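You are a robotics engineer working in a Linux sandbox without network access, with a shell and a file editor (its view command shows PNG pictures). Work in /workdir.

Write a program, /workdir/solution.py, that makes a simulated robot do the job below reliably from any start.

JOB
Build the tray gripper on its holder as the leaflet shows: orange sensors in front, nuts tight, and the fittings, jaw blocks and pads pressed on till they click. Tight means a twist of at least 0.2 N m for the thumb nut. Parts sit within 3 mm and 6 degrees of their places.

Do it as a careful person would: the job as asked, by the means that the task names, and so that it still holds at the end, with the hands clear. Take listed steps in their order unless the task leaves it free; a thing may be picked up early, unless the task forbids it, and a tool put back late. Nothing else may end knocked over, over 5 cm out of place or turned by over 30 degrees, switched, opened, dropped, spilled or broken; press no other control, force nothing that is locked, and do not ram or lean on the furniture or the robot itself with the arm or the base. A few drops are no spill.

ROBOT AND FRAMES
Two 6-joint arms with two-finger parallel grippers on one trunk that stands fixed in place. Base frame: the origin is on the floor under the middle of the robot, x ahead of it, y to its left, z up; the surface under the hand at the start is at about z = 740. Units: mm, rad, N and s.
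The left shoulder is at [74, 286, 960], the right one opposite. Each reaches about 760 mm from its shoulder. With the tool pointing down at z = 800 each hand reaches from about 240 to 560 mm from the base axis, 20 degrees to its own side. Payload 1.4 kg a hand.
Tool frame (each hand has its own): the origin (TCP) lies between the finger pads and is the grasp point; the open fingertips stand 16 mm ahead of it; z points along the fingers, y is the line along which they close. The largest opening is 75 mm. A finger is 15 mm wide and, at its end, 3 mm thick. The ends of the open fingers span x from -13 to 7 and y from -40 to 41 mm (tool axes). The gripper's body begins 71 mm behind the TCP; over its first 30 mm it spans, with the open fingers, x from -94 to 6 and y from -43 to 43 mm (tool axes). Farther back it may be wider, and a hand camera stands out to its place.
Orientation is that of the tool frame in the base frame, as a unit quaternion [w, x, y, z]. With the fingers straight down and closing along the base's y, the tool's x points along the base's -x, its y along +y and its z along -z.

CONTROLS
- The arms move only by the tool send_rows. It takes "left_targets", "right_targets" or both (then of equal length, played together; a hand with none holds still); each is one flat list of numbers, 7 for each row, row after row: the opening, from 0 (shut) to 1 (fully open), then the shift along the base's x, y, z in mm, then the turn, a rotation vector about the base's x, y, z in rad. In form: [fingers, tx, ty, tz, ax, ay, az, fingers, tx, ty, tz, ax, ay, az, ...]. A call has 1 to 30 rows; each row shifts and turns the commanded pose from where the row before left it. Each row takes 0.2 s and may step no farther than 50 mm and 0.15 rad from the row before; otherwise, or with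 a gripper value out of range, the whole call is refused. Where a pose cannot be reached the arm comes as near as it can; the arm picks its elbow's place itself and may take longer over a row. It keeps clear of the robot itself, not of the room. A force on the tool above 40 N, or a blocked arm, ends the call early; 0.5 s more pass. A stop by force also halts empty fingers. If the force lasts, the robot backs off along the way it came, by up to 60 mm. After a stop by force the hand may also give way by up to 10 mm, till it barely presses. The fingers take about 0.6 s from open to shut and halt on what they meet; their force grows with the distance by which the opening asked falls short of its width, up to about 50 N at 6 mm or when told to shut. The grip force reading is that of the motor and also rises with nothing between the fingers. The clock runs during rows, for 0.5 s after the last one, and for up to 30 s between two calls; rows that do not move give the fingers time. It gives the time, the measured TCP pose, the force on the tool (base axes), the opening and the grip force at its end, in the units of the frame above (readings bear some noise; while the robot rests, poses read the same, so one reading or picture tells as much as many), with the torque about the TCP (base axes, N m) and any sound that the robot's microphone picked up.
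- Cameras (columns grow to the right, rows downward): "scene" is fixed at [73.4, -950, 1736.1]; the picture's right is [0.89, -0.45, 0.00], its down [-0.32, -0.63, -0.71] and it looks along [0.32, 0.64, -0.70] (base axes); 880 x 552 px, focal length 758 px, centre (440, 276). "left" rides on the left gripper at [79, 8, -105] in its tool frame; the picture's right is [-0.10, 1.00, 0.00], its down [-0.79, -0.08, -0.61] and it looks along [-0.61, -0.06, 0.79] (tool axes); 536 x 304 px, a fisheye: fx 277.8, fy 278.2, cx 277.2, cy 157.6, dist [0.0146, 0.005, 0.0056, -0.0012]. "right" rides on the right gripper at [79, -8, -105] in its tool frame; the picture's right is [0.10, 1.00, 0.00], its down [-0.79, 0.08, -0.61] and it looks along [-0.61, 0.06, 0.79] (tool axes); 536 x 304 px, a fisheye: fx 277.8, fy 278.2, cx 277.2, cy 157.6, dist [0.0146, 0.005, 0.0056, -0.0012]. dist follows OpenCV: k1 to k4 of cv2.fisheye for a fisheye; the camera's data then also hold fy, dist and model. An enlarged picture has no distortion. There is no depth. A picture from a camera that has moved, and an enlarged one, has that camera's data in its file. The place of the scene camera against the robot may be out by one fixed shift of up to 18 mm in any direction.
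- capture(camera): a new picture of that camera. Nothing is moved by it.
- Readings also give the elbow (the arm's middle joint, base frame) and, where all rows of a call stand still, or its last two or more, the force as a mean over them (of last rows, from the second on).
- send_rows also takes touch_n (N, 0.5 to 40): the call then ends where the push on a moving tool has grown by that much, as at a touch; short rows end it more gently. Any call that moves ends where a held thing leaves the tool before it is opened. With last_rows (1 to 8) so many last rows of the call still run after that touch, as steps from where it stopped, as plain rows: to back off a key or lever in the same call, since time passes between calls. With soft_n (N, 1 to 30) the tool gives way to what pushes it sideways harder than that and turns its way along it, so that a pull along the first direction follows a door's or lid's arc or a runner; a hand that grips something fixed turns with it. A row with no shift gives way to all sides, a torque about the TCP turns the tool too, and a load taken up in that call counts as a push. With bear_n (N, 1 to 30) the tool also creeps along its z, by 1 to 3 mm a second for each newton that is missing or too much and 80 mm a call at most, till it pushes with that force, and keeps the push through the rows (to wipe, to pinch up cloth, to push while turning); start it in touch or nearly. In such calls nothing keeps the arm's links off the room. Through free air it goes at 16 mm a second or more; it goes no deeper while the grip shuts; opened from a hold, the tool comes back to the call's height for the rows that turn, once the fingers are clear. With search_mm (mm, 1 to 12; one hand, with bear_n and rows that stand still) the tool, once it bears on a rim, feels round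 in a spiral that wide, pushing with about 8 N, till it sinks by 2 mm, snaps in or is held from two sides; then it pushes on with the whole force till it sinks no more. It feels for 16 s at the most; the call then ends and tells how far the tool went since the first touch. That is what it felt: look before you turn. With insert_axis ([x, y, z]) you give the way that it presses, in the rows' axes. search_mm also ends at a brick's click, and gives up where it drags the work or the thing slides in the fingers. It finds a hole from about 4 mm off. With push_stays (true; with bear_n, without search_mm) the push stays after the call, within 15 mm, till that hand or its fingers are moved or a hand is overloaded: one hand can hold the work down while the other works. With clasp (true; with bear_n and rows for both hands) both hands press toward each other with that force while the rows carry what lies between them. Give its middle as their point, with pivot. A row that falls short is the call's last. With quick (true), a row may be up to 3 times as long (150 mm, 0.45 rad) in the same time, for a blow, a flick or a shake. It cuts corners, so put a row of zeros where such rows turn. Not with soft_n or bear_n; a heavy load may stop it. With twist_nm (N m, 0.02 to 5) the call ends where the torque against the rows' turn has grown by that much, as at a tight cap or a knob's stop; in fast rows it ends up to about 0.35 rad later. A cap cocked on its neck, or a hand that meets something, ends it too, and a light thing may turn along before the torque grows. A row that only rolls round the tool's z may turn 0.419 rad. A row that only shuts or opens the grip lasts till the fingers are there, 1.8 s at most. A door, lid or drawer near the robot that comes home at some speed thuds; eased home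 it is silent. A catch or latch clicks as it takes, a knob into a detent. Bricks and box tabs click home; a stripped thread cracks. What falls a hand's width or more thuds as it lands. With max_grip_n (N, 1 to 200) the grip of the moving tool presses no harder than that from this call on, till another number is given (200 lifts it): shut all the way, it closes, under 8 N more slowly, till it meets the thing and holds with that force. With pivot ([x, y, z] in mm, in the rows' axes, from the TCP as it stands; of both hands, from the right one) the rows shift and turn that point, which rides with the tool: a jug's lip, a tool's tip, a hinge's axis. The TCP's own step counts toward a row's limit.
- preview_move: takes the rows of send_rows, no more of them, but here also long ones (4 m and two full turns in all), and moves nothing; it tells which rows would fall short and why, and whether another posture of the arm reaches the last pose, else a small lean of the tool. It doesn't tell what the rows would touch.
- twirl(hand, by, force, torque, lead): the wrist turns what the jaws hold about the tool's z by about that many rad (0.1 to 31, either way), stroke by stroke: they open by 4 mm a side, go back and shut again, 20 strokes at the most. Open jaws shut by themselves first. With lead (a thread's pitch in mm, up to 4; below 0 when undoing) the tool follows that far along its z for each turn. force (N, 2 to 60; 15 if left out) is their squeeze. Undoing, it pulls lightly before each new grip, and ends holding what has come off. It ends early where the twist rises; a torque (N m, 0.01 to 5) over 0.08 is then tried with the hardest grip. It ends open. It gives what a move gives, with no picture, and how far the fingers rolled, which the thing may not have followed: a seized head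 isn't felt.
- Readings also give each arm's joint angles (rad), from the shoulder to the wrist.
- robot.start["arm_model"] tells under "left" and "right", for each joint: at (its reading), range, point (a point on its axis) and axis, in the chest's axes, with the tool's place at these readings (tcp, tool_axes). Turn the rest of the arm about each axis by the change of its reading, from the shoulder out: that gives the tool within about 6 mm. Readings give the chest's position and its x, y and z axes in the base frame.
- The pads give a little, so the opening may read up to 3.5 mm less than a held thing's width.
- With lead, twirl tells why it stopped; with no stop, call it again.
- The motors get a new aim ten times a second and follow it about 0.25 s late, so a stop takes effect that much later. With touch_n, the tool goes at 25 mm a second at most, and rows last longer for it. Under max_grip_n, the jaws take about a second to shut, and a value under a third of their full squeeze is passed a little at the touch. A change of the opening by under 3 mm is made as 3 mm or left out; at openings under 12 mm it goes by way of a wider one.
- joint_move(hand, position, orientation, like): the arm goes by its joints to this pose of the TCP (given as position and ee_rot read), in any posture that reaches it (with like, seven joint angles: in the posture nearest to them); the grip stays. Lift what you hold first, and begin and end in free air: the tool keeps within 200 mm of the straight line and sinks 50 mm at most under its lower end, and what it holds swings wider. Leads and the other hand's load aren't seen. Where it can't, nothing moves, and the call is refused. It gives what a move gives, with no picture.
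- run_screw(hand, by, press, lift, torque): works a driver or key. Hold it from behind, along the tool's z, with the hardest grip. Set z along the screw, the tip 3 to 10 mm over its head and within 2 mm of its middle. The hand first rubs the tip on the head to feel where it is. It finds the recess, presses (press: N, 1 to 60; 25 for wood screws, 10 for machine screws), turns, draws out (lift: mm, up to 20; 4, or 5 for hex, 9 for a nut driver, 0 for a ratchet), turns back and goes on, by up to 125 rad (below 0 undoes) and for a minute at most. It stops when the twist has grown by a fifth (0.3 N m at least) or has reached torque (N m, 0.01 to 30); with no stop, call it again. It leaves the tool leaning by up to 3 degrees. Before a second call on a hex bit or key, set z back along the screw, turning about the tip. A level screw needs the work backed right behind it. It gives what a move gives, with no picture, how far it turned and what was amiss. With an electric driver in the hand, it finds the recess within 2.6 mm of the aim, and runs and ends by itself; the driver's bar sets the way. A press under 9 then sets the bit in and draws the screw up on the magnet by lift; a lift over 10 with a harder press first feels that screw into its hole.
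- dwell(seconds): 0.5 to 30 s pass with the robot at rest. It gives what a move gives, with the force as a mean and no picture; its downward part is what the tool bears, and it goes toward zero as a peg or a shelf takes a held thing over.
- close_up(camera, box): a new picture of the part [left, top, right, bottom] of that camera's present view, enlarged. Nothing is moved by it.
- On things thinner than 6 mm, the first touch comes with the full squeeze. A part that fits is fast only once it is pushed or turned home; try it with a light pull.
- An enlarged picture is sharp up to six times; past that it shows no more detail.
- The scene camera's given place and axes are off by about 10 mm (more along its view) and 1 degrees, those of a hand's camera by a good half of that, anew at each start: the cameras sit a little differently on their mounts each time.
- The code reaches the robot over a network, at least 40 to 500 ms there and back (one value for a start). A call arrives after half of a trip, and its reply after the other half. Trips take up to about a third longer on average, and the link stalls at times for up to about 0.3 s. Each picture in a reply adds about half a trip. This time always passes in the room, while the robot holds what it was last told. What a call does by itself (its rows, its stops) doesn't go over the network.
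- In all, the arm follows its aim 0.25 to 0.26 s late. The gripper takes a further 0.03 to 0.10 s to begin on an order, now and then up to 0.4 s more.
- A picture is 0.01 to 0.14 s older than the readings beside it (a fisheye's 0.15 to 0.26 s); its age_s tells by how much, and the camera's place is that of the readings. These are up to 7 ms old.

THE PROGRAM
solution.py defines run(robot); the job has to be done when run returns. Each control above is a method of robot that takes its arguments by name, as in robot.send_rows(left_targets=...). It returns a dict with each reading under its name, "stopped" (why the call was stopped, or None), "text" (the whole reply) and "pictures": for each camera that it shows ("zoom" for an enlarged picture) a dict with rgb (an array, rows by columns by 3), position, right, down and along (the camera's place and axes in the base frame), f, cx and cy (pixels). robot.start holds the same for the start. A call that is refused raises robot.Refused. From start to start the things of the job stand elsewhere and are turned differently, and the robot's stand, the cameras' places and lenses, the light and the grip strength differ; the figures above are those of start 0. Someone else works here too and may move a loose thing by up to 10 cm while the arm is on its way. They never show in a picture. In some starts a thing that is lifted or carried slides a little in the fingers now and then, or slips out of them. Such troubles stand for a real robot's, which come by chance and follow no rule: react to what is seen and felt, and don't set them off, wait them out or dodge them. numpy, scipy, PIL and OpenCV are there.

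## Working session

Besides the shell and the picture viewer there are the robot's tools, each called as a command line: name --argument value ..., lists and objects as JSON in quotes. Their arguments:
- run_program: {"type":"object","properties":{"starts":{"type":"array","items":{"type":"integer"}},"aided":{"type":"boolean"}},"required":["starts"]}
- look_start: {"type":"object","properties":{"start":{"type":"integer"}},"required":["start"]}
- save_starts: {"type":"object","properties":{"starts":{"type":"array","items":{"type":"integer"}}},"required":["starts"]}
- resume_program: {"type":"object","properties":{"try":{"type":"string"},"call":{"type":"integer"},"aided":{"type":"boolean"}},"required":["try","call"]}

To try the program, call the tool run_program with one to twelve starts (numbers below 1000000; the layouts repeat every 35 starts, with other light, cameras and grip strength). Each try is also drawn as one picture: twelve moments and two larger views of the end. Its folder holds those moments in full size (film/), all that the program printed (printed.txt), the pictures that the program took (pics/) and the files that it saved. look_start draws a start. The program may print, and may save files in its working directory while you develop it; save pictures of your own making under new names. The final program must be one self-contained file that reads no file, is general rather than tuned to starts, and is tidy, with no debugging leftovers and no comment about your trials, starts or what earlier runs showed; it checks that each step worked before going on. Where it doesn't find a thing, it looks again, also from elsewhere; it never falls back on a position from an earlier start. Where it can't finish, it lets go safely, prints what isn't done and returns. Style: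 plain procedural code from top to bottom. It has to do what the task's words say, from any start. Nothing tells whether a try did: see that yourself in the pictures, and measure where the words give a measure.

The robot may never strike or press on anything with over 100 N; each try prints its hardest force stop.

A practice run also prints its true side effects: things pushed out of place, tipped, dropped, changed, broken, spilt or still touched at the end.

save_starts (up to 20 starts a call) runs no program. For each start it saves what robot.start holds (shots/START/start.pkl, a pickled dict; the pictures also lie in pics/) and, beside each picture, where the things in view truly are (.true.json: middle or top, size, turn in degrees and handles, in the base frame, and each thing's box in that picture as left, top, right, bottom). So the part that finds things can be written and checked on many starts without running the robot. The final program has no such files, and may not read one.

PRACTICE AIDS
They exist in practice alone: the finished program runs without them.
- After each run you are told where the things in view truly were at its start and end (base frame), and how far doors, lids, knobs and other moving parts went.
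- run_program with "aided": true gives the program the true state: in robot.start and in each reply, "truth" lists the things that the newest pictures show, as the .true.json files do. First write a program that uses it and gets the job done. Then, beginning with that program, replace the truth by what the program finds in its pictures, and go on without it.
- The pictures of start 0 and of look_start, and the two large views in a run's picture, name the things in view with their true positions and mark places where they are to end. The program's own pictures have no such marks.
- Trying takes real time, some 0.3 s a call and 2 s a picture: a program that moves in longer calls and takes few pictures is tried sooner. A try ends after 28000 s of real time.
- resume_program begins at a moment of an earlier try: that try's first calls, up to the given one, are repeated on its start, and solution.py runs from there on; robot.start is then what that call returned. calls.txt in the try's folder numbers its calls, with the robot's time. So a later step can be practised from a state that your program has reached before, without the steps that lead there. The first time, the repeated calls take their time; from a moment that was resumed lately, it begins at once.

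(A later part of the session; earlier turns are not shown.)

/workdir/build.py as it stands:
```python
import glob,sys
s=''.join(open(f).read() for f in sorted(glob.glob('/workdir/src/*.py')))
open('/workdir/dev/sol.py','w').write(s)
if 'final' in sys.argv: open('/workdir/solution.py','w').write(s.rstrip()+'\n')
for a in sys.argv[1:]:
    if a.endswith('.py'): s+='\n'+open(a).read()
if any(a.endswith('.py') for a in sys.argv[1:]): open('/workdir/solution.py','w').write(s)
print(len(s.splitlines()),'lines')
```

```bash
cd /workdir && cat src/80_work.py src/90_run.py; cat dev/hook.py dev/e1.py
```

```text
# ---------------------------------------------------------------------------------- taking and leaving parts

def still_there(pic, thing):
    """Takes in a close look at a part that is about to be gripped; forgets its place if it has gone."""
    if observe(pic, thing, play(thing, (4, 4, 1), 4) if thing["on"] is None else play(thing, 1, 1.5)):
        return True
    if thing["on"] is None:
        thing["known"] = False
        recognise(pic, [thing["kind"]])
    return False


def hold(arm, thing, leg):
    """Takes in that the fingers have shut on a part, which centres it and squares it to their faces."""
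    attach(thing, arm, leg["spin"])
    A = adjoint(leg["grip"])
    loosen(thing, A @ spread(np.zeros(3), (.25, 2, .25), (2.5, .6, 2.5)) @ A.T)
    B = adjoint(inverse(leg["grip"]))
    correct_relation(thing, arm, inverse(leg["grip"]), B.T @ np.diag([0, .15 ** -2, 0, (.3 * DEG) ** -2, 0, (.3 * DEG) ** -2]) @ B)
    arm.update(holds=thing, width=leg["width"])


def back_off(arm):
    glide(arm, pose(arm) @ shift(-BACK_OFF * Z), rest=2)


def take(thing, leg):
    """Grips a part as planned and lifts it free. Tells whether the hand holds it."""
    arm, opening = leg["arm"], opening_for(leg["width"])
    planned = pose(thing) @ leg["spin"] @ leg["grip"]
    if not travel(arm, planned @ shift(-BACK_OFF * Z), opening):
        return False
    pic = look_at(arm, np.vstack([corners_of(thing), pose(arm)[:3, 3]]), [thing])
    if not still_there(pic, thing) or thing["on"] is None and turn_over(pic, thing):
        return False
    tool = pose(thing) @ leg["spin"] @ leg["grip"]
    if length(tool[:3, 3] - planned[:3, 3]) > 2.5:
        if not np.isfinite(tool_costs(arm["name"], tool[None], opening, way_out_of(thing), bodies(but=[thing]))[0]):
            return False
        glide(arm, tool @ shift(-.8 * BACK_OFF * Z))
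    if (glide(arm, tool @ shift(-2 * Z), 10)["stopped"]
            or not still_there(look_at(arm, np.vstack([corners_of(thing), pose(arm)[:3, 3]]), [thing]), thing)):
        back_off(arm)
        return False
    creep(arm, pose(thing) @ leg["spin"] @ leg["grip"], .8)
    way_out = way_out_of(thing)
    set_jaws(arm, 0)
    if not -4.5 < arm["gap"] - leg["width"] < 1.5:
        set_jaws(arm, opening)
        back_off(arm)
        return False
    hold(arm, thing, leg)
    glide(arm, shift(way_out) @ pose(arm), 10, rest=0)
    return arm["holds"] is thing


def let_go(arm, on=None):
    """Opens the fingers, and backs off the part that they held."""
    thing, arm["holds"] = arm["holds"], None
    attach(thing, on)
    set_jaws(arm, opening_for(arm["width"]))
    back_off(arm)


def tool_for(arm, T):
    """The tool frame that brings the held part to T."""
    return T @ inverse(relation(arm["holds"], arm)[0])


def slip(arm):
    """The covariance of a slide of the held part between the fingers."""
    A = adjoint(inverse(relation(arm["holds"], arm)[0]))
    return A @ spread(np.zeros(3), (2.5, .1, 2.5), (.3, 6, .3)) @ A.T


def check_load(arm, points, viewer):
    """Lets an arm's camera look at the held part and at these points near it. Tells whether the part showed."""
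    thing = arm["holds"]
    pic = look_at(viewer, np.vstack([corners_of(thing), points]), least=70 if viewer is arm else 45)
    loosen(thing, slip(arm) / 150)
    return observe(pic, thing, slip(arm))


def set_down(arm, target):
    """Sets the held part down on the table."""
    thing = arm["holds"]
    if not travel(arm, tool_for(arm, shift(22 * Z) @ target)):
        return False
    check_load(arm, target[:3, 3], arm)
    glide(arm, tool_for(arm, shift(4 * Z) @ target), 10, rest=0)
    if arm["holds"] is not thing:
        return False
    push(arm, -9 * Z, 4, 2.5)
    if arm["holds"] is not thing:
        return False
    let_go(arm)
    T = pose(thing)
    put(thing, None, resting(thing["kind"], target, *middle(thing)[:2]), np.eye(6))
    put(thing, None, pose(thing), play(thing, (2, 2, .3), (.3, .3, 2)))
    return True


# ---------------------------------------------------------------------------------- putting parts in

def seat_of(step):
    return pose(step["on"]) @ step["seat"]


def height_over(step, thing):
    """How far a part still has to go into its seat."""
    return (inverse(seat_of(step)) @ pose(thing))[2, 3]


def aim(arm, step, spin):
    """Looks at the held part and at the mouth of its seat from two sides, and brings the two together."""
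    thing, depth = arm["holds"], KINDS[step["kind"]]["travel"]
    mouth = apply(seat_of(step), np.array([[-12, -12, depth], [12, 12, depth]]))
    if not sum(arm["holds"] is thing and check_load(arm, mouth, viewer) for viewer in (arm, other_arm(arm))):
        return False
    glide(arm, tool_for(arm, seat_of(step) @ shift((depth + 3) * Z) @ spin))
    look_at(arm, np.vstack([corners_of(thing), mouth]))
    if arm["holds"]:
        creep(arm, tool_for(arm, seat_of(step) @ shift((depth + 2) * Z) @ spin), .6)
    return arm["holds"] is thing


def push_in(arm, step, force):
    """Pushes the held part along its seat's axis. Gives how far it still has to go."""
    thing = arm["holds"]
    if thing is None:
        return np.inf
    push(arm, -seat_of(step)[:3, 2] * (height_over(step, thing) + 4 + 1.2 * force), force, 3 if force < 10 else 4.5)
    shake(arm, 0, force / 20)
    return height_over(step, thing)


def feel(arm, step):
    """Lets the hand feel round for the way in."""
    send(arm, rest=2, bear_n=9, search_mm=4, insert_axis=(-seat_of(step)[:3, 2]).tolist())


def enter(arm, step, spin):
    """Lowers the held part into its seat as far as it goes lightly. Tells whether it got there."""
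    thing, facts = arm["holds"], KINDS[step["kind"]]
    deep_enough = facts.get("resists", 0) + 1.8
    if not travel(arm, tool_for(arm, seat_of(step) @ shift((facts["travel"] + 12) * Z) @ spin)):
        return False
    for _ in range(3):
        if not aim(arm, step, spin):
            return False
        height = push_in(arm, step, 5)
        for _ in range(3):
            if deep_enough < height < facts["travel"] - 3 and arm["holds"]:
                height = push_in(arm, step, 9)
            if height > deep_enough and arm["holds"]:
                feel(arm, step)
                before, height = height, push_in(arm, step, 5)
                if height > before - 2:
                    break
        if not arm["holds"] or height < deep_enough:
            return arm["holds"] is thing
        glide(arm, shift((facts["travel"] + 11 - height) * seat_of(step)[:3, 2]) @ pose(arm), 8)
    return False


def look_at_seat(arm, thing, step, doubt):
    """Looks at a part that is on its seat, with the other camera too if need be. Tells whether it showed."""
    doubt = without_spin(step["kind"], doubt)
    return any(observe(look_at(viewer, corners_of(thing), [thing], 70 if viewer is arm else 45), thing, doubt)
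               for viewer in (arm, other_arm(arm)))


def seated(arm, thing, step, spin):
    """Looks whether a part that was let go sits as deep as it should."""
    depth = np.clip(height_over(step, thing), 0, KINDS[step["kind"]].get("thread", 0))
    sigma = spread(np.zeros(3), (.25, .25, .5), (1, 1, 8 if step["kind"] == "nut" else .6))
    put(thing, step["on"], step["seat"] @ shift(depth * Z) @ spin, without_spin(step["kind"], sigma))
    if not look_at_seat(arm, thing, step, spread(np.zeros(3), (.8, .8, 4), 3)):
        thing.update(known=False, on=None)
    return thing["known"] and height_over(step, thing) < depth + 1.6


def nut_strokes(thing, step):
    """The best arm to turn a nut with, and the tool's frames in the seat's from the start to the end of a stroke."""
    grips, costs = grips_of("nut"), station_costs(thing, seat_of(step), 8 * Z, True)
    totals = np.cumsum([np.roll(costs, k, axis=-1) for k in range(14)], axis=0)
    counts = np.arange(14)[:, None, None, None]
    costs = totals / (counts + 1) + grips["costs"][:, None] + 50 / (counts + 1e-3)
    count, hand, grip, first = np.unravel_index(costs[2:].argmin(), costs[2:].shape)
    if not np.isfinite(costs[2:].min()):
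        return None, None
    angles = (first - np.linspace(0, count + 2, 2 * count + 5)) * 15 * DEG
    return world[HANDS[hand]], about(Z, angles) @ grips["frames"][grip]


def nut_readings(arm, step, tools, height):
    return [reading_for(arm, seat_of(step) @ shift(height * Z) @ T) for T in tools]


def run_down(arm, step, tools, height, press):
    """Turns a nut down by quick strokes, by up to two turns and not all the way."""
    gain = (len(tools) - 1) * 7.5 / 360 * PITCH
    tools = tools[np.linspace(0, len(tools) - 1, (len(tools) + 1) // 3 + 1).round().astype(int)]
    for _ in range(int(np.clip(height - .4, gain, 2.2 * PITCH) / gain + 1e-6)):
        turning = [arm["read"]] + nut_readings(arm, step, tools[1:], height - press)
        height -= gain
        send(arm, turning + turning[-1:] * 2 + nut_readings(arm, step, tools[-2::-1], height), shut=range(len(turning) + 1), quick=True)


def twist_home(arm, step, tools, height):
    """Turns a nut on by slow strokes. Tells whether it resisted twice in a row."""
    opening, stops = arm["opening"] * 75, 0
    for _ in range(int(100 / len(tools)) + 2):
        set_jaws(arm, 0)
        stopped = send(arm, nut_readings(arm, step, tools[1::1], height), twist_nm=.3 + .1 * (stops > 0))["stopped"]
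        stops = stops + 1 if stopped and "torque" in stopped else 0
        set_jaws(arm, opening)
        here = np.argmin([miss(arm, seat_of(step) @ T)[1] for T in tools])
        height = max(height - here * 7.5 / 360 * PITCH, 0)
        send(arm, nut_readings(arm, step, [*tools[here:0:-2], tools[0]], height), quick=True)
        if stops == 2:
            return True
    return False


def tighten(thing, step):
    """Screws down a nut that is on its stud. Tells whether it is tight."""
    arm, tools = nut_strokes(thing, step)
    if arm is None or not travel(arm, seat_of(step) @ shift(height_over(step, thing) * Z) @ tools[0] @ shift(-BACK_OFF * Z), 39):
        return False
    before, tight = np.inf, False
    for _ in range(10):
        loosen(thing, spread(np.zeros(3), (.1, .1, 1), (.2, .2, 15)))
        if not look_at_seat(arm, thing, step, spread(np.zeros(3), (.3, .3, 3), 1)):
            break
        height = height_over(step, thing)
        if tight and height < .7:
            back_off(arm)
            return True
        creep(arm, seat_of(step) @ shift(height * Z) @ tools[0], 1.5)
        if height > 1:
            run_down(arm, step, tools, height, 2 * (height > 4 and not .3 < before - height < 4))
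        tight, before = height <= 1 and twist_home(arm, step, tools, height), height
    back_off(arm)
    return False


def press_home(arm, step, clicks):
    """Presses the held part on, ever harder, till there are more clicks than that. Tells whether there are."""
    for force in (12, 17, 22, 27):
        if world["clicks"] == clicks and arm["holds"]:
            push_in(arm, step, force)
    return world["clicks"] > clicks


def install(arm, step, spin):
    """Puts the held part into its seat. Tells whether it sits there and is fast."""
    thing, kind, clicks = arm["holds"], step["kind"], world["clicks"]
    if not enter(arm, step, spin) or kind in CLICKING and not press_home(arm, step, clicks) or not arm["holds"]:
        return False
    let_go(arm, step["on"])
    if not seated(arm, thing, step, spin):
        return False
    attach(thing, step["on"], inverse(spin) if kind != "nut" else np.eye(4))
    return kind != "nut" or tighten(thing, step)


# ---------------------------------------------------------------------------------- the job

def begin(robot):
    """Sets up the estimate from the first readings and pictures."""
    world.clear()
    world.update(robot=robot, x=np.zeros(0), P=np.zeros((0, 0)), random=np.random.default_rng(0), pictures=0, clicks=0, grips={})
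    for hand in HANDS:
        world[hand] = {"kind": "hand", "name": hand, "at": new_errors(ARM_MEAN, np.diag(ARM_SIGMA ** 2)), "holds": None,
                       "lag": np.zeros(6), "green": np.array([-.25, -.16, 4.6]), "opening": 1., "parked": False}
    note(robot.start)
    for hand in HANDS:
        arm, data = world[hand], robot.start["pictures"][hand]
        arm.update(camera=new_thing("camera"), lens=lens_of(data))
        put(arm["camera"], arm, inverse(arm["read"]) @ camera_frame(data), spread(np.zeros(3), 5, .6))
    world["things"] = [new_thing(kind) for kind in FIXTURES + tuple(step[0] for step in STEPS)]
    world["steps"] = [{"kind": kind, "place": place, "under": under, "part": None} for kind, place, under in STEPS]
    for hand in HANDS:
        pic = read_picture(world[hand], robot.start["pictures"][hand])
        observe_fingers(pic)
        take_bearings(pic)
        recognise(pic, FIXTURES)


def fit_part(step):
    """Brings a part to its seat, and tries again after a mishap. Tells whether it sits there."""
    kind, shunned = step["kind"], {}
    for _ in range(8):
        if kind in missing():
            survey()
        parts = [t for t in things(kind) if not t["done"]]
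        seat = seat_of(step)
        at_seat = station_costs(parts[0], seat, seat[:3, 2] * (KINDS[kind]["travel"] + 12), True) if parts else None
        legs = [(leg, t) for t in parts if (leg := plan(t, seat, at_seat, shunned.get(id(t), 0)))]
        if not legs:
            return False
        leg, thing = min(legs, key=lambda pair: pair[0]["cost"])
        arm = leg["arm"]
        if not take(thing, leg):
            continue
        if not leg["final"]:
            set_down(arm, leg["target"])
        elif install(arm, step, inverse(seat) @ leg["target"]):
            step["part"], thing["done"] = thing, True
            return True
    return False


def build():
    """Goes through the leaflet's steps. Gives those that are not done."""
    survey()
    for step in world["steps"]:
        if step["part"] is None:
            below = [s for s in world["steps"] if s["kind"] == step["under"]]
            under = min(below, key=lambda s: length(s["place"][:3, 3] - step["place"][:3, 3]), default=None)
            step["on"] = under["part"] if under else things("holder")[0]
            step["seat"] = inverse(under["place"]) @ step["place"] if under else step["place"]
            if not fit_part(step):
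                break


def run(robot):
    begin(robot)
    build()
# ---- dev hook
import os,pickle,time,json,traceback,sys
NAMES={'adapter plate':'adapter','gripper head':'head','dowel pin':'dowel','finger plate':'plate','lock pin':'pin','tray sensor':'sensor','rubber buffer':'buffer','thumb nut':'nut','air fitting':'fitting','jaw block':'jaw','finger pad':'pad'}
np.set_printoptions(precision=2,suppress=True,linewidth=200)
D=dict(calls=0,t0=time.time(),pic=None,key=None,truth={},clock=0,depth=0,n=0)
_log=open('log.txt','w',buffering=1)
def L(*a): print(f"{time.time()-D['t0']:6.1f} c{D['calls']}"+' '*(1+D['depth']),*a,file=_log)
def _key(r): return 'k%.1f_%d_%d'%(r['clock'],sum(r['left_position'])*10,sum(r['right_position'])*10)
def _nearest(r):
    import glob
    fs=sorted(glob.glob('/workdir/snaps/k*.pkl'),key=os.path.getmtime)[::-1];best=None
    for f in fs:
        c,a,b=map(float,os.path.basename(f)[1:-4].split('_'))
        if abs(a-sum(r['left_position'])*10)<60 and abs(b-sum(r['right_position'])*10)<60:
            w=pickle.load(open(f,'rb'));d=sum(length(w[h]['read'][:3,3]-r[h+'_position']) for h in HANDS)+abs(c-r['clock'])/100
            if best is None or d<best[0]: best=(d,f,w)
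    L('RESUME',best[:2]);return best[2]
def overlay(pic,rgb):
    im=cv2.convertScaleAbs(np.asarray(rgb)[...,::-1].copy(),alpha=1.25)
    for t in things()+[pic['arm']]:
        body=pic['hand'] if t['kind']=='hand' else SHAPES[t['kind']]
        C=relation(t,pic['arm']['camera'])[0]
        if not inside(pic,project(pic,apply(C,body['edges'][::3,:3]))).any(): continue
        p,d,_=in_view(pic,body,C,bodies(but=[t]))
        col=(0,0,255) if t.get('seen')==pic['no'] else (0,255,255)
        for a in project(pic,apply(C,p)): cv2.circle(im,tuple(int(v) for v in a*16),14,col,-1,cv2.LINE_AA,4)
    return im
def flush():
    if D['pic'] is not None:
        pic,rgb,n=D['pic'];D['pic']=None;os.makedirs('ov',exist_ok=True)
        cv2.imwrite('ov/%03d.jpg'%n,overlay(pic,rgb),[1,88])
def desc(T): return f"{T[:3,3].round(1)} yaw{np.arctan2(T[1,0],T[0,0])/DEG:.1f} tilt{np.arccos(np.clip(T[2,2],-1,1))/DEG:.1f}"
class Rob:
    def __init__(s,r): s.r=r;s.start=r.start;s.Refused=r.Refused
    def __getattr__(s,name):
        def f(**k):
            flush();r=getattr(s.r,name)(**k);D['calls']+=1
            for t in r.get('truth') or []: D['truth'].setdefault(NAMES.get(t['name'],t['name']),{})[tuple(t.get('centre',()))]=t
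            D['last']=r
            if 'clock' in r:
                D['key']=_key(r);D['keycall']=D['calls'];D['clock']=r['clock']
                h=k.get('hand') or ('left' if 'left_targets' in k else 'right');rows=np.reshape(k.get(h+'_targets',np.zeros(7)),(-1,7))
                opt={a:(np.round(b,2).tolist() if isinstance(b,list) else b) for a,b in k.items() if 'targets' not in a}
                known=('left','right','clock','chest','stopped','text','pictures','truth')
                extra={a:b for a,b in r.items() if not a.startswith(known)}
                L(name[:5],h[0],f"n{len(rows)} o{rows[0,0]*75:.0f}",rows[:,1:4].sum(0).round(1),opt or '','->',f"t{r['clock']:.1f}",r[h+'_position'],'F',r[h+'_force'],'T',r[h+'_torque'],'gap',r[h+'_finger_gap'],r[h+'_gripper_force'],(r['stopped'] or '').replace('; the commanded pose is now the measured one',' [reset]').replace("the force on the tool changed by as much as was asked; the commanded pose now lies on the row's line, as far along as the tool got",'TOUCH').replace('stopped in ','').replace(' (right hand)','').replace(' (left hand)',''),extra or '')
                tx=[l for l in r['text'].split('\n') if l.strip() and not l.startswith(('left','right','clock','chest','stopped'))]
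                tx+=[l for l in r['text'].split('\n') if 'since the first' in l and l not in tx]
                if tx: L('   TEXT',' | '.join(tx)[:700])
            elif 'heard' in r['text']: L('   TEXT',r['text'][:300])
            return r
        return f
_rp=read_picture
def read_picture(arm,data):
    flush();pic=_rp(arm,data);D['n']+=1;D['pic']=(pic,data['rgb'],D['n']);pic['no']=world['pictures'];L('PIC',D['n'],arm['name'][0],'fish' if 'dist' in pic else 'zoom f%.0f'%pic['f'][0])
    if os.path.exists('/workdir/dev/KEEP'):
        os.makedirs('st',exist_ok=True);pickle.dump((_state(),arm['name'],{k:v for k,v in data.items() if k!='rgb'},cv2.imencode('.png',np.asarray(data['rgb']))[1]),open('st/%03d.pkl'%D['n'],'wb'))
    return pic
_tf=try_fit
def try_fit(pic,thing,*extra):
    f=_tf(pic,thing,*extra)
    if f:
        C=relation(thing,pic['arm']['camera'])[0];m=SHAPES[thing['kind']]['middle'];d=pose(pic['arm']['camera'])[:3,:3]@(apply(f['C'],m)-apply(C,m))
        L('   fit',thing['kind'],('wide' if extra[0]==thing['at'] else 'wobble') if extra else '',f"n{f['count']} e{f['edges']:.2f} c{f['colours']:.2f} s{f['surprise']:.1f}",d.round(1),f"{length(turn_vector(C[:3,:3].T@f['C'][:3,:3]))/DEG:.1f}deg")
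    return f
def _state():
    w={k:v for k,v in world.items() if k not in('robot','grips')};w['P']=w['P'].copy();return w
def _short(a):
    if isinstance(a,dict): return a.get('name') or a.get('kind') or ('leg' if 'grip' in a else 'pic')
    if isinstance(a,np.ndarray): return desc(a) if a.shape==(4,4) else a.round(2) if a.size<7 else 'arr'
    return round(a,2) if isinstance(a,float) else a if isinstance(a,(int,str,bool,type(None),np.bool_)) else type(a).__name__
def trace(name,snap=False,after=None):
    g=globals()
    if name not in g: return
    f=g[name]
    def w(*a,**k):
        if snap and D['key']:
            os.makedirs('/workdir/snaps',exist_ok=True);pickle.dump(_state(),open(f"/workdir/snaps/{D['key']}.pkl",'wb'));L('SNAP call',D['keycall'])
        L('>',name,*[_short(x) for x in a]);D['depth']+=1
        try: r=f(*a,**k)
        finally: D['depth']-=1
        L('<',name,_short(r),after(r,*a) if after else '');return r
    g[name]=w
trace('settle',after=lambda r,p,t,f:f"{desc(pose(t))} mid {middle(t).round(1)} n{f['count']} e{f['edges']:.2f} c{f['colours']:.2f} sc{f['scale']:.2f}")
for _n in('survey','travel','take','set_down','install','tighten','press_home','twist_home','put_away','enter','find_again'): trace(_n)
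trace('push_in',after=lambda r,arm,step,f:desc(inverse(seat_of(step))@pose(arm['holds'])) if arm['holds'] else '')
trace('seated',after=lambda r,arm,t,step,spin:desc(inverse(seat_of(step))@pose(t)))
trace('look_at_seat',after=lambda r,arm,t,step,d:desc(inverse(seat_of(step))@pose(t)))
trace('fit_part',True)
trace('plan',after=lambda r,t,*a:f"{middle(t).round()} "+(f"cost{r['cost']:.1f} {r['arm']['name']} w{r['width']} final{r['final']} {desc(r['target'])}" if r else ''))
def report():
    for t in things():
        tr=D['truth'].get(t['kind']);m=middle(t)
        if tr:
            c=min(tr,key=lambda c:length(m-c));L('TRUTH',t['kind'],desc(pose(t)),'err',(m-c).round(1),'true',c,tr[c].get('yaw'),tr[c].get('tilt'))
        else: L('EST',t['kind'],desc(pose(t)))
    L('missing',missing());print('missing',missing())
def main(): build()
def run(robot):
    rob=Rob(robot)
    try:
        if robot.start.get('clock',0)>0:
            world.clear();world.update(_nearest(robot.start),robot=rob,grips={});note(robot.start);D['key']=_key(robot.start);D['keycall']=0
        else: begin(rob)
        main()
    except Exception: L(traceback.format_exc());print(traceback.format_exc()[-900:])
    flush();report();print('real %.0f s, clock %.0f, calls %d, pics %d'%(time.time()-D['t0'],D['clock'],D['calls'],D['n']))
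_inst=install
def install(*a):
    if not _inst(*a): raise Exception('install failed')
    return True
def main():
    for s,(kind,place,under) in zip(world['steps'],STEPS): s['place']=place
    build()
```

```bash
cd /workdir && cat dev/off.py dev/dim.py dev/z.py dev/ed.py dev/lg.sh dev/ov.py; W=200 dev/lg.sh 015 108 | tail -80
```

```text
# offline: load the state saved at a picture.  from off import *; pic,rgb=load('007_start0',14)
import sys,glob,pickle,os,time
sys.path.insert(0,'/workdir/dev')
import sol
from sol import *
from mont import mont
np.set_printoptions(precision=2,suppress=True,linewidth=200)
def desc(T): return f"{T[:3,3].round(1)} yaw{np.arctan2(T[1,0],T[0,0])/DEG:.1f} tilt{np.arccos(np.clip(T[2,2],-1,1))/DEG:.1f}"
def load(run,n):
    run=glob.glob('/workdir/runs/'+run+'*')[0]
    w,h,data,png=pickle.load(open(run+'/st/%03d.pkl'%n,'rb'));world.clear();world.update(w,grips={});data['rgb']=cv2.imdecode(png,1)
    return read_picture(world[h],data),data['rgb']
def overlay(pic,rgb,k=1,extra=(),only=None,gain=1.25):
    im=cv2.resize(cv2.convertScaleAbs(np.asarray(rgb)[...,::-1].copy(),alpha=gain),None,fx=k,fy=k,interpolation=cv2.INTER_CUBIC)
    L=[(pic['hand'] if t['kind']=='hand' else SHAPES[t['kind']],relation(t,pic['arm']['camera'])[0],bodies(but=[t]),(0,0,255) if t.get('seen')==world['pictures'] else (0,255,255)) for t in (things()+[pic['arm']] if only is None else only)]
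    for body,C,bl,col in L+[(b,C,[],(255,0,255)) for b,C in extra]:
        p,d,_=in_view(pic,body,C,bl)
        for a in project(pic,apply(C,p)): cv2.circle(im,tuple(int(v) for v in ((a+.5)*k-.5)*16),14+4*k,col,-1,cv2.LINE_AA,4)
    return im
def fd(f): return None if not f else f"n{f['count']} e{f['edges']:.2f} c{f['colours']:.2f} s{f['surprise']:.1f} "+(f"pin{f['pinned']} m{f['merit']:.2f}" if 'merit' in f else '')
def show(ims,cols,size,labels=None): mont(ims,cols,size,'/workdir/tmp/a.png',labels)
# bundle-adjust shape dimensions on saved pictures: fit_dims(make,p0,[(run,n,kind,idx)...])
from off import *
from scipy.optimize import least_squares
def fit_dims(make,p0,views,sig=2.,wide=((2,2,1),1),draw=True):
    V=[];p=np.array(p0,float)
    for run,n,kind,i in views:
        pic,rgb=load(run,n);take_bearings(pic);t=things(kind)[i];C=relation(t,pic['arm']['camera'])[0]
        f=match(pic,make(p),C,play(t,*wide),bodies(but=[t]))
        if f: V.append(dict(pic=pic,rgb=rgb,C=f['C'],w=dict(world),bl=bodies(but=[t]),cov=play(t,*wide),C0=C))
    for width in (6,4,3,2,1.5,1):
        rows=[];
        for vi,v in enumerate(V):
            world.clear();world.update(v['w']);pic=v['pic'];b=make(p);eye=inverse(v['C'])[:3,3]
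            allp,alld=outline(b,eye);pts,d,_=in_view(pic,b,v['C'],v['bl'])
            idx=[np.argmin(length(allp-q)+length(alld-e)) for q,e in zip(pts,d)]
            px,nrm,mv=image_edges(pic,v['C'],pts,d);off,st=edge_peaks(pic,px,nrm,np.ceil(2.5*width))
            ch=(st/(1+(off/width)**2)).argmax(1);r=np.arange(len(pts));o=off[r,ch];w=(st[r,ch]>0)/(1+(o/width)**2)
            J=np.zeros((len(pts),len(p)+6*len(V)));J[:,len(p)+6*vi:len(p)+6*vi+6]=np.einsum('ni,nij->nj',nrm,mv)
            for k in range(len(p)):
                q=p.copy();q[k]+=1e-3;a2=outline(make(q),eye)[0]
                if len(a2)==len(allp): J[:,k]=((project(pic,apply(v['C'],a2[idx]))-px)*nrm).sum(1)/1e-3
            rows.append((J*w[:,None],o*w));v['res']=np.median(np.abs(o))
        J=np.vstack([a for a,_ in rows]);o=np.concatenate([a for _,a in rows]);A=J.T@J;g=J.T@o
        A[:len(p),:len(p)]+=np.eye(len(p))/sig**2;g[:len(p)]-=(p-p0)/sig**2
        for vi,v in enumerate(V):
            s=slice(len(p)+6*vi,len(p)+6*vi+6);Pi=np.linalg.inv(v['cov']+1e-8*np.eye(6));A[s,s]+=Pi;g[s]-=Pi@untwist(inverse(v['C0'])@v['C'])
        x=np.linalg.solve(A,g);p=p+x[:len(p)]
        for vi,v in enumerate(V): v['C']=v['C']@twist(x[len(p)+6*vi:len(p)+6*vi+6])
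    print('dims',p,'+-',np.sqrt(np.diag(np.linalg.inv(A))[:len(p)]),'res',[round(v['res'],2) for v in V])
    ims=[]
    for v in V: world.clear();world.update(v['w']);ims.append(overlay(v['pic'],v['rgb'],1,[(make(p),v['C'])],[]))
    if draw: show(ims,4,480)
    return p
# python3 dev/z.py RUN "pics" kind [cols size]: enlarged crops round the thing of that kind nearest the working hand, refitted
import sys
from off import *
run,ns,kind=sys.argv[1],eval(sys.argv[2]),sys.argv[3];ims=[]
def nearest(kind):
    held=[world[h]['holds'] for h in HANDS if world[h]['holds'] and world[h]['holds']['kind']==kind]
    return held[0] if held else min(things(kind),key=lambda t:min(length(middle(t)-pose(world[h])[:3,3]) for h in HANDS))
for n in ns:
    pic,rgb=load(run,n);observe_fingers(pic);t=nearest(kind);take_bearings(pic,[t])
    f=try_fit(pic,t,t['at'],play(t,1,1));print(n,fd(f))
    C=f['C'] if f else relation(t,pic['arm']['camera'])[0];px=project(pic,apply(C,SHAPES[kind]['corners']));c=(px.min(0)+px.max(0))/2;r=(px.max(0)-px.min(0)).max()/2+12;k=max(1,int(420/r))
    im=overlay(pic,rgb,k,[(SHAPES[kind],C)],[]);im=cv2.copyMakeBorder(im,900,900,900,900,0);c=(c*k).astype(int)+900;r=int(r*k)
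    ims.append(im[c[1]-r:c[1]+r,c[0]-r:c[0]+r])
show(ims,int(sys.argv[4]) if len(sys.argv)>4 else 3,int(sys.argv[5]) if len(sys.argv)>5 else 600,ns)
def sub(f,a,b):
    f='/workdir/src/'+f if '/' not in f else f
    s=open(f).read();assert s.count(a)==1,(f,s.count(a),a);open(f,'w').write(s.replace(a,b))
def func(f,name,new):
    "replace a top-level function"
    import re
    f='/workdir/src/'+f if '/' not in f else f
    s=open(f).read();m=re.search(r'^def '+name+r'\(.*?(?=^\S|\Z)',s,re.S|re.M);assert m,name
    m=re.search(r'^def '+name+r'\([^\n]*\n(?:(?:[ \t][^\n]*)?\n)*',s,re.M)
    open(f,'w').write(s[:m.start()]+(new.strip('\n')+'\n\n\n' if new.strip() else '')+s[m.end():])
#!/bin/bash
# dev/lg.sh RUN [from-call to-call]  : compact log
f=$(ls -d /workdir/runs/$1*|head -1)/log.txt
awk -v a=${2:-0} -v b=${3:-99999} '{c=substr($2,2)+0; if(c>=a&&c<=b)print}' $f | grep -v -E "TRUTH|EST |travel True|> travel|> plan|> settle" | sed 's/ \+/ /g; s/\[ /[/g' | cut -c1-${W:-240}
# python3 dev/ov.py RUN "idx" cols size [raw]
import sys,cv2,glob,os
sys.path.insert(0,'/workdir/dev')
from mont import mont
run=glob.glob('/workdir/runs/'+sys.argv[1]+'*')[0]
fs={int(os.path.basename(f)[:3]):f for f in glob.glob(run+'/ov/*.jpg')}
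idx=sorted(fs) if sys.argv[2]=='all' else [i for i in eval(sys.argv[2]) if i in fs]
mont([cv2.imread(fs[i]) for i in idx],int(sys.argv[3]),int(sys.argv[4]),'/workdir/tmp/a.png',idx)
 460.0 c112 fit buffer n76 e0.64 c1.00 s27.7 [-0.7 -0.9 1.4] 0.4deg
 460.1 c112 fit buffer wide n76 e0.72 c1.00 s1.4 [-0.8 -0.1 0.8] 3.8deg
 461.8 c113 send_ l n6 o26 [1.6 -24.2 -33.3] -> t647.3 [257.5, -218.3, 776.7] F [-0.3, 1.5, 0.7] T [0.03, 0.0, 0.0] gap 25.6 0.1 
 463.3 c114 PIC 32 l zoom f996
 463.3 c114 fit buffer n78 e0.79 c1.00 s16.9 [-1.6 -0.5 2.1] 0.2deg
 463.3 c114 fit buffer wide n76 e0.68 c1.00 s4.1 [-1.5 -1.2 2.6] 3.5deg
 464.2 c115 send_ l n2 o26 [-3.2 0.3 -1.1] -> t649.0 [255.7, -218.2, 775.7] F [0.3, 1.2, -0.3] T [0.01, 0.0, -0.03] gap 25.6 0.0 
 464.9 c116 send_ l n2 o26 [0.4 0.9 -0.4] -> t650.1 [255.1, -216.5, 774.1] F [1.1, 0.1, -0.1] T [-0.01, 0.02, 0.03] gap 25.6 0.0 
 465.8 c117 send_ l n1 o0 [0. 0. 0.] -> t651.2 [255.3, -216.5, 774.1] F [0.0, -0.5, 0.4] T [0.02, 0.05, -0.03] gap 14.8 50.5 
 467.4 c118 send_ l n3 o0 [-0. 0. 30.] -> t652.6 [255.3, -216.1, 802.5] F [0.2, 0.8, -0.5] T [-0.01, 0.0, -0.01] gap 14.8 50.0 
 467.4 c118 < take True 
 467.4 c118 > install left buffer [0. 0. 0.] yaw0.0 tilt0.0
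 467.4 c118 > enter left buffer [0. 0. 0.] yaw0.0 tilt0.0
 471.7 c119 send_ l n19 o0 [218.8 242.6 94.8] -> t657.2 [472.6, 25.9, 899.7] F [0.1, 0.5, 0.3] T [0.01, 0.03, -0.01] gap 14.8 49.7 
 473.1 c120 PIC 33 l zoom f995
 473.2 c120 fit jaw n43 e0.93 c1.00 s3.0 [-0.8 1.4 -0.4] 0.4deg
 473.2 c120 fit buffer n47 e0.47 c1.00 s3.1 [-0.6 -0.3 0.7] 0.7deg
 473.2 c120 fit buffer wide n44 e0.82 c1.00 s8.0 [-0.9 -0.3 1.6] 10.9deg
 474.9 c121 PIC 34 r zoom f1266
 475.0 c121 fit head n45 e0.49 c0.33 s10.9 [-3.4 -1.6 -5. ] 0.8deg
 475.0 c121 fit head wobble n48 e0.48 c0.40 s2.4 [-3.2 -2. -5. ] 0.9deg
 475.0 c121 fit jaw n168 e0.86 c1.00 s9.8 [-3. -0.8 -5.9] 0.8deg
 475.0 c121 fit jaw n98 e0.77 c1.00 s3.1 [-0.1 0.7 0. ] 0.3deg
 475.1 c121 fit fitting n61 e0.75 c1.00 s0.9 [-0.1 -0.1 -0.2] 0.2deg
 475.1 c121 fit fitting n60 e0.92 c1.00 s0.5 [-0. 0. -0.2] 0.3deg
 475.1 c121 fit nut n74 e0.97 c0.75 s0.9 [0.1 -0.1 -0.1] 0.3deg
 475.2 c121 fit buffer n39 e0.49 c0.80 s1.4 [0.6 -0. -0.8] 0.3deg
 475.2 c121 fit buffer wide n37 e0.59 c1.00 s2.0 [1.2 -0.1 -0.7] 6.4deg
 477.0 c122 send_ l n3 o0 [1.5 3.7 -13.5] -> t659.8 [474.9, 30.4, 886.1] F [-1.1, 0.4, -0.6] T [-0.01, -0.02, -0.01] gap 14.8 49.5 
 478.3 c123 PIC 35 l zoom f1002
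 478.4 c123 fit jaw n39 e0.90 c1.00 s3.2 [0.1 0.8 -0.1] 0.2deg
 479.6 c124 send_ l n2 o0 [-0.1 0.4 -0.5] -> t661.5 [475.3, 30.5, 885.6] F [-0.6, 0.5, -1.1] T [-0.02, 0.01, 0.02] gap 14.8 50.0 
 480.8 c125 send_ l n2 o0 [-0.8 -0.2 -0.3] -> t662.6 [473.9, 30.2, 884.6] F [0.8, 0.3, -0.1] T [-0.01, 0.02, 0.0] gap 14.8 50.0 
 480.8 c125 > push_in left buffer 5
 483.1 c126 send_ l n9 o0 [-0.1 -0.1 -24.5] {'touch_n': 5} -> t664.8 [474.6, 30.7, 870.9] F [-0.1, 0.3, 0.5] T [-0.01, 0.01, 0.0] gap 14.8 50.3 row 7: TOUCH 
 483.1 c126 < push_in 0.87 [-0.2 -0.4 0.9] yaw-0.1 tilt0.3
 483.1 c126 < enter True 
 484.2 c127 send_ l n1 o26 [0. 0. 0.] -> t665.9 [474.1, 29.6, 871.2] F [-0.2, 0.7, 0.4] T [-0.01, 0.0, 0.05] gap 25.6 0.0 
 485.8 c128 send_ l n5 o26 [-14.9 0.1 39.1] -> t667.7 [459.6, 29.8, 907.9] F [0.8, 0.2, 0.1] T [0.0, -0.01, -0.01] gap 25.6 0.0 
 485.8 c128 > seated left buffer buffer [0. 0. 0.] yaw0.0 tilt0.0
 485.8 c128 > look_at_seat left buffer buffer arr
 487.0 c129 PIC 36 l zoom f976
 487.1 c129 fit jaw n36 e0.86 c1.00 s1.9 [-0.8 -0.4 -0.2] 0.2deg
 487.1 c129 fit buffer n58 e0.71 c1.00 s4.4 [0.7 -0.2 0.4] 2.1deg
 487.1 c129 fit buffer wide n58 e0.71 c1.00 s0.8 [0.5 -0.2 0.4] 2.7deg
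 487.1 c129 < look_at_seat True [0.1 -0.1 0.5] yaw0.0 tilt1.5
 487.1 c129 < seated True [0.1 -0.1 0.5] yaw0.0 tilt1.5
 487.1 c129 < install True 
 487.1 c129 < fit_part True 
 487.1 c129 SNAP call 128
 487.1 c129 > fit_part sensor
 487.3 c129 < plan leg [303. -358. 768.] cost1.9 right w12.4 finalTrue [387.7 -128.3 841.9] yaw28.8 tilt0.2
 487.4 c129 < plan leg [351. -358. 768.] cost1.9 right w12.4 finalTrue [387.7 -128.3 841.9] yaw28.8 tilt0.2
 487.4 c129 > take sensor leg
 489.7 c130 send_ l n15 o26 [-174.7 363.9 99.8] -> t672.2 [284.7, 394.0, 1009.4] F [0.4, 1.0, -0.1] T [0.02, -0.01, -0.01] gap 25.6 0.1 
 491.1 c131 send_ r n10 o22 [50. 38.1 -184.8] -> t675.0 [340.9, -354.2, 823.7] F [-0.7, 0.2, 0.2] T [-0.03, 0.03, 0.0] gap 22.4 0.1 
 492.4 c132 PIC 37 r zoom f980
 492.4 c132 fit sensor n35 e0.49 c1.00 s1.6 [-0.4 -0.5 0.1] 0.1deg
 492.5 c132 fit sensor wobble n34 e0.71 c1.00 s1.5 [-1.7 -0.7 2.5] 0.3deg
 492.5 c132 fit pin n12 e1.00 c1.00 s0.8 [-0.1 -0.7 -0.3] 1.0deg
 492.5 c132 fit sensor n70 e0.84 c1.00 s4.8 [-1.7 0.1 2.3] 0.5deg
 492.5 c132 fit sensor wide n70 e0.94 c1.00 s4.4 [-2.3 0. 3.3] 0.9deg
 493.8 c133 send_ r n5 o22 [6.1 -0.5 -38.6] -> t677.4 [346.4, -354.3, 785.5] F [-0.1, -0.4, 0.7] T [0.05, 0.0, 0.02] gap 22.4 0.1 
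 495.2 c134 PIC 38 r zoom f1001
 495.2 c134 fit sensor n36 e0.75 c1.00 s1.9 [-0.9 -0.1 0.9] 0.1deg
 495.2 c134 fit sensor wobble n36 e0.97 c1.00 s2.4 [-2. -0.2 2.4] 0.3deg
 495.3 c134 fit sensor n71 e0.96 c0.88 s2.8 [-0.8 0. 0.6] 0.6deg
 496.2 c135 send_ r n2 o22 [-0.6 -0.1 -2. ] -> t679.1 [346.1, -354.3, 783.1] F [1.0, 0.2, 0.0] T [0.0, -0.01, 0.01] gap 22.4 0.2 
 497.0 c136 send_ r n1 o0 [0. 0. 0.] -> t680.2 [346.1, -354.6, 783.0] F [-0.3, 0.1, 2.8] T [0.03, 0.01, 0.03] gap 11.6 50.0 
 498.4 c137 send_ r n3 o0 [-0.6 -0. 24.9] -> t681.6 [345.7, -354.2, 807.0] F [1.0, -1.0, -0.5] T [0.03, 0.0, -0.01] gap 11.6 49.6 
 498.4 c137 < take True 
 498.4 c137 > install right sensor [0. 0. 0.] yaw30.0 tilt0.0
 498.4 c137 > enter right sensor [0. 0. 0.] yaw30.0 tilt0.0
 502.0 c138 send_ r n12 o0 [35.3 228.4 98.1] -> t684.7 [380.4, -126.3, 912.1] F [-0.5, 0.7, 15.4] T [0.02, -0.03, -0.01] gap 11.6 49.9 
 504.2 c139 send_ r n3 o0 [1.7 2. -8.7] -> t686.1 [379.5, -126.1, 908.8] F [-2.3, -0.9, 25.8] T [-0.06, 0.0, -0.04] gap 11.6 49.8 
 504.2 c139 < travel False 
 504.2 c139 < enter False 
 504.2 c139 < install False 
 504.2 c139 Traceback (most recent call last):
 504.3 c139 missing []
```

```bash
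cd /workdir && ls runs/015*/ runs/015*/film && cat runs/015*/printed.txt | head -30; tail -5 runs/015*/calls.txt; grep -E "TRUTH|EST" runs/015*/log.txt | cut -c1-200
```

```text
runs/015_start0/:
calls.txt
film
film.png
log.txt
ov
pics
printed.txt
solution.py
st

runs/015_start0/film:
00_291s.png
01_309s.png
02_344s.png
03_364s.png
04_408s.png
05_432s.png
06_479s.png
07_505s.png
08_567s.png
09_599s.png
10_666s.png
11_686s.png
Traceback (most recent call last):
  File "solution.py", line 1926, in run
    main()
    ~~~~^^
  File "solution.py", line 1936, in main
    build()
    ~~~~~^^
  File "solution.py", line 1814, in build
    if not fit_part(step):
           ~~~~~~~~^^^^^^
  File "solution.py", line 1901, in w
    try: r=f(*a,**k)
           ~^^^^^^^^
  File "solution.py", line 1799, in fit_part
    elif install(arm, step, inverse(seat) @ leg["target"]):
         ~~~~~~~^^^^^^^^^^^^^^^^^^^^^^^^^^^^^^^^^^^^^^^^^^
  File "solution.py", line 1932, in install
    if not _inst(*a): raise Exception('install failed')
                      ^^^^^^^^^^^^^^^^^^^^^^^^^^^^^^^^^
Exception: install failed

missing []
real 504 s, clock 686, calls 139, pics 38
373 679.1 s send_rows
374 680.2 s send_rows
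375 681.6 s send_rows
376 684.7 s send_rows
377 686.1 s send_rows
 504.2 c139  EST holder [436.  -54.7 740.2] yaw-0.7 tilt0.1
 504.3 c139  EST rack [ 327.5 -334.2  740.1] yaw-0.6 tilt0.0
 504.3 c139  EST block [ 436.9 -405.2  739.8] yaw-0.7 tilt0.0
 504.3 c139  EST leaflet [ 688.4 -141.3  740. ] yaw1.7 tilt0.0
 504.3 c139  EST stand [ 493.3 -270.5  739.9] yaw179.5 tilt0.0
 504.3 c139  EST dowel [451.  -67.8 768.5] yaw-0.7 tilt0.5
 504.3 c139  EST dowel [451.3 -41.8 768.5] yaw-0.7 tilt0.4
 504.3 c139  EST adapter [435.8 -54.4 780. ] yaw-0.7 tilt0.3
 504.3 c139  EST head [435.8 -54.3 790.3] yaw-0.9 tilt0.1
 504.3 c139  EST nut [435.8 -96.9 822.5] yaw80.3 tilt0.2
 504.3 c139  EST nut [436.8 -12.8 822.4] yaw-31.5 tilt0.3
 504.3 c139  EST fitting [430.  -40.1 810.3] yaw-0.9 tilt0.1
 504.3 c139  EST fitting [429.6 -68.1 810.5] yaw-0.9 tilt0.2
 504.3 c139  EST jaw [437.   20.8 822.1] yaw-0.7 tilt0.5
 504.3 c139  EST jaw [ 434.6 -129.4  822.7] yaw-1.2 tilt0.2
 504.3 c139  EST buffer [484.2  20.2 840.3] yaw-0.7 tilt1.8
 504.3 c139  EST buffer [ 481.8 -130.3  840.9] yaw-1.2 tilt0.9
 504.3 c139  EST sensor [ 303.2 -357.9  745.1] yaw-0.6 tilt0.4
 504.3 c139  EST sensor [ 385.1 -130.3  872.4] yaw28.6 tilt0.4
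 504.3 c139  EST plate [ 493.8 -248.3  743.9] yaw179.5 tilt1.3
 504.3 c139  EST plate [ 493.4 -293.7  743.9] yaw179.3 tilt1.3
 504.3 c139  EST pin [ 436.8 -411.   763.5] yaw-0.7 tilt90.0
 504.3 c139  EST pin [ 436.9 -399.5  763.6] yaw-0.4 tilt90.9
 504.3 c139  EST pad [ 533.2 -438.7  740.2] yaw-176.3 tilt0.1
 504.3 c139  EST pad [ 570.8 -328.   740. ] yaw-130.7 tilt0.1
```

View /workdir/runs/015_start0/film/11_686s.png

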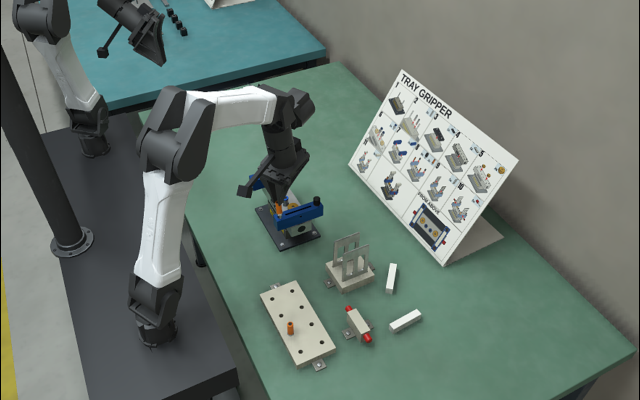

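View /workdir/runs/015_start0/film.png

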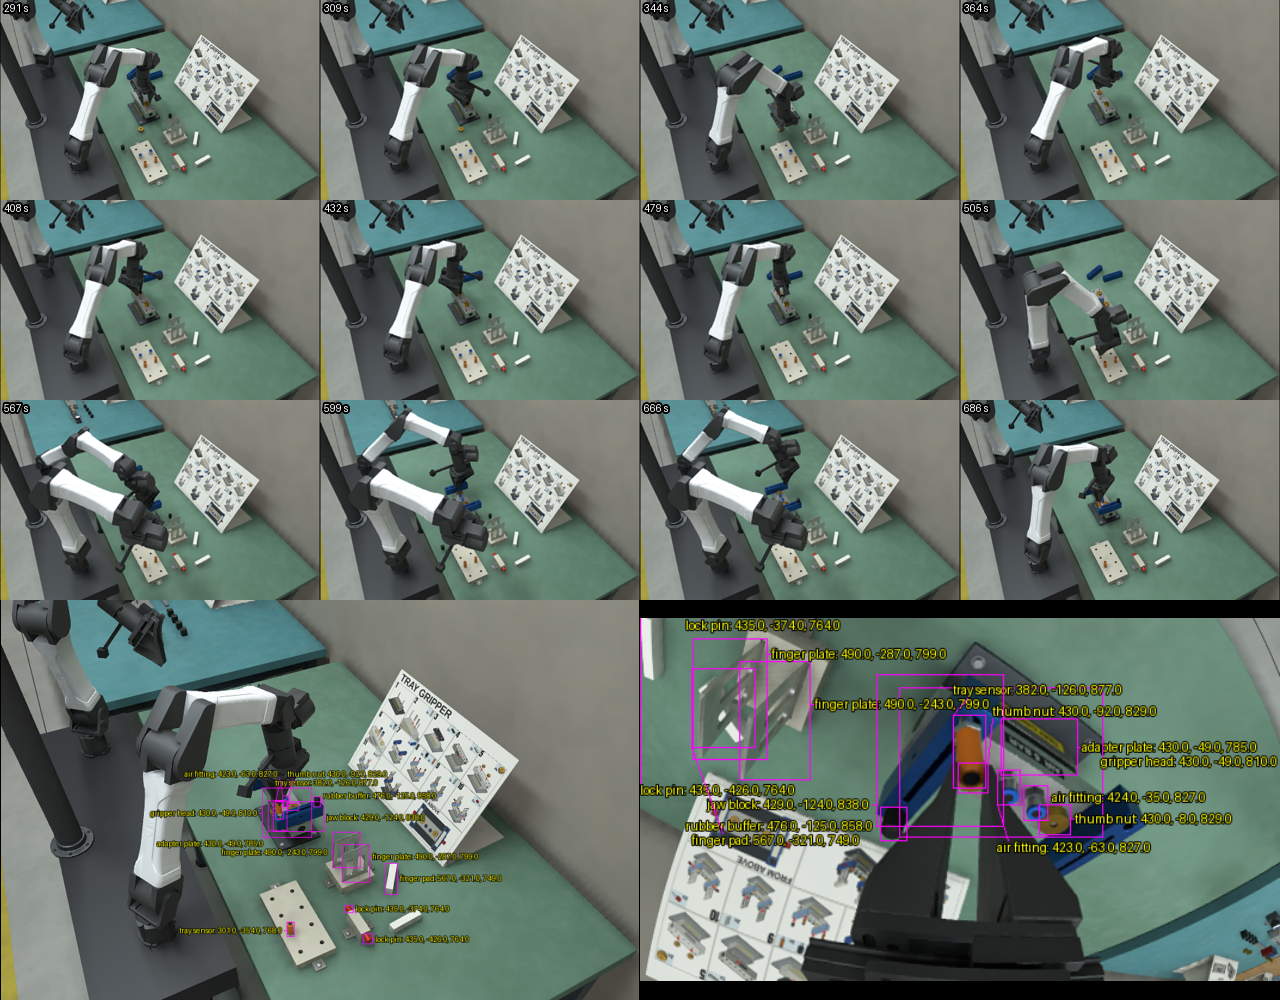

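```bash
cd /workdir && python3 build.py >/dev/null && cd dev && python3 z.py 015 "[25,26,27,31,32,33,34,35,36]" buffer 3 560
```

```text
25 n73 e0.71 c1.00 s1.8 
26 n74 e0.66 c1.00 s4.4 
27 n46 e0.67 c1.00 s1.7 
31 n76 e0.74 c1.00 s2.8 
32 n76 e0.67 c1.00 s7.8 
33 n47 e0.43 c1.00 s1.6 
34 n38 e0.58 c0.80 s0.4 
35 n45 e0.60 c1.00 s2.0 
36 n58 e0.71 c1.00 s2.5 
```

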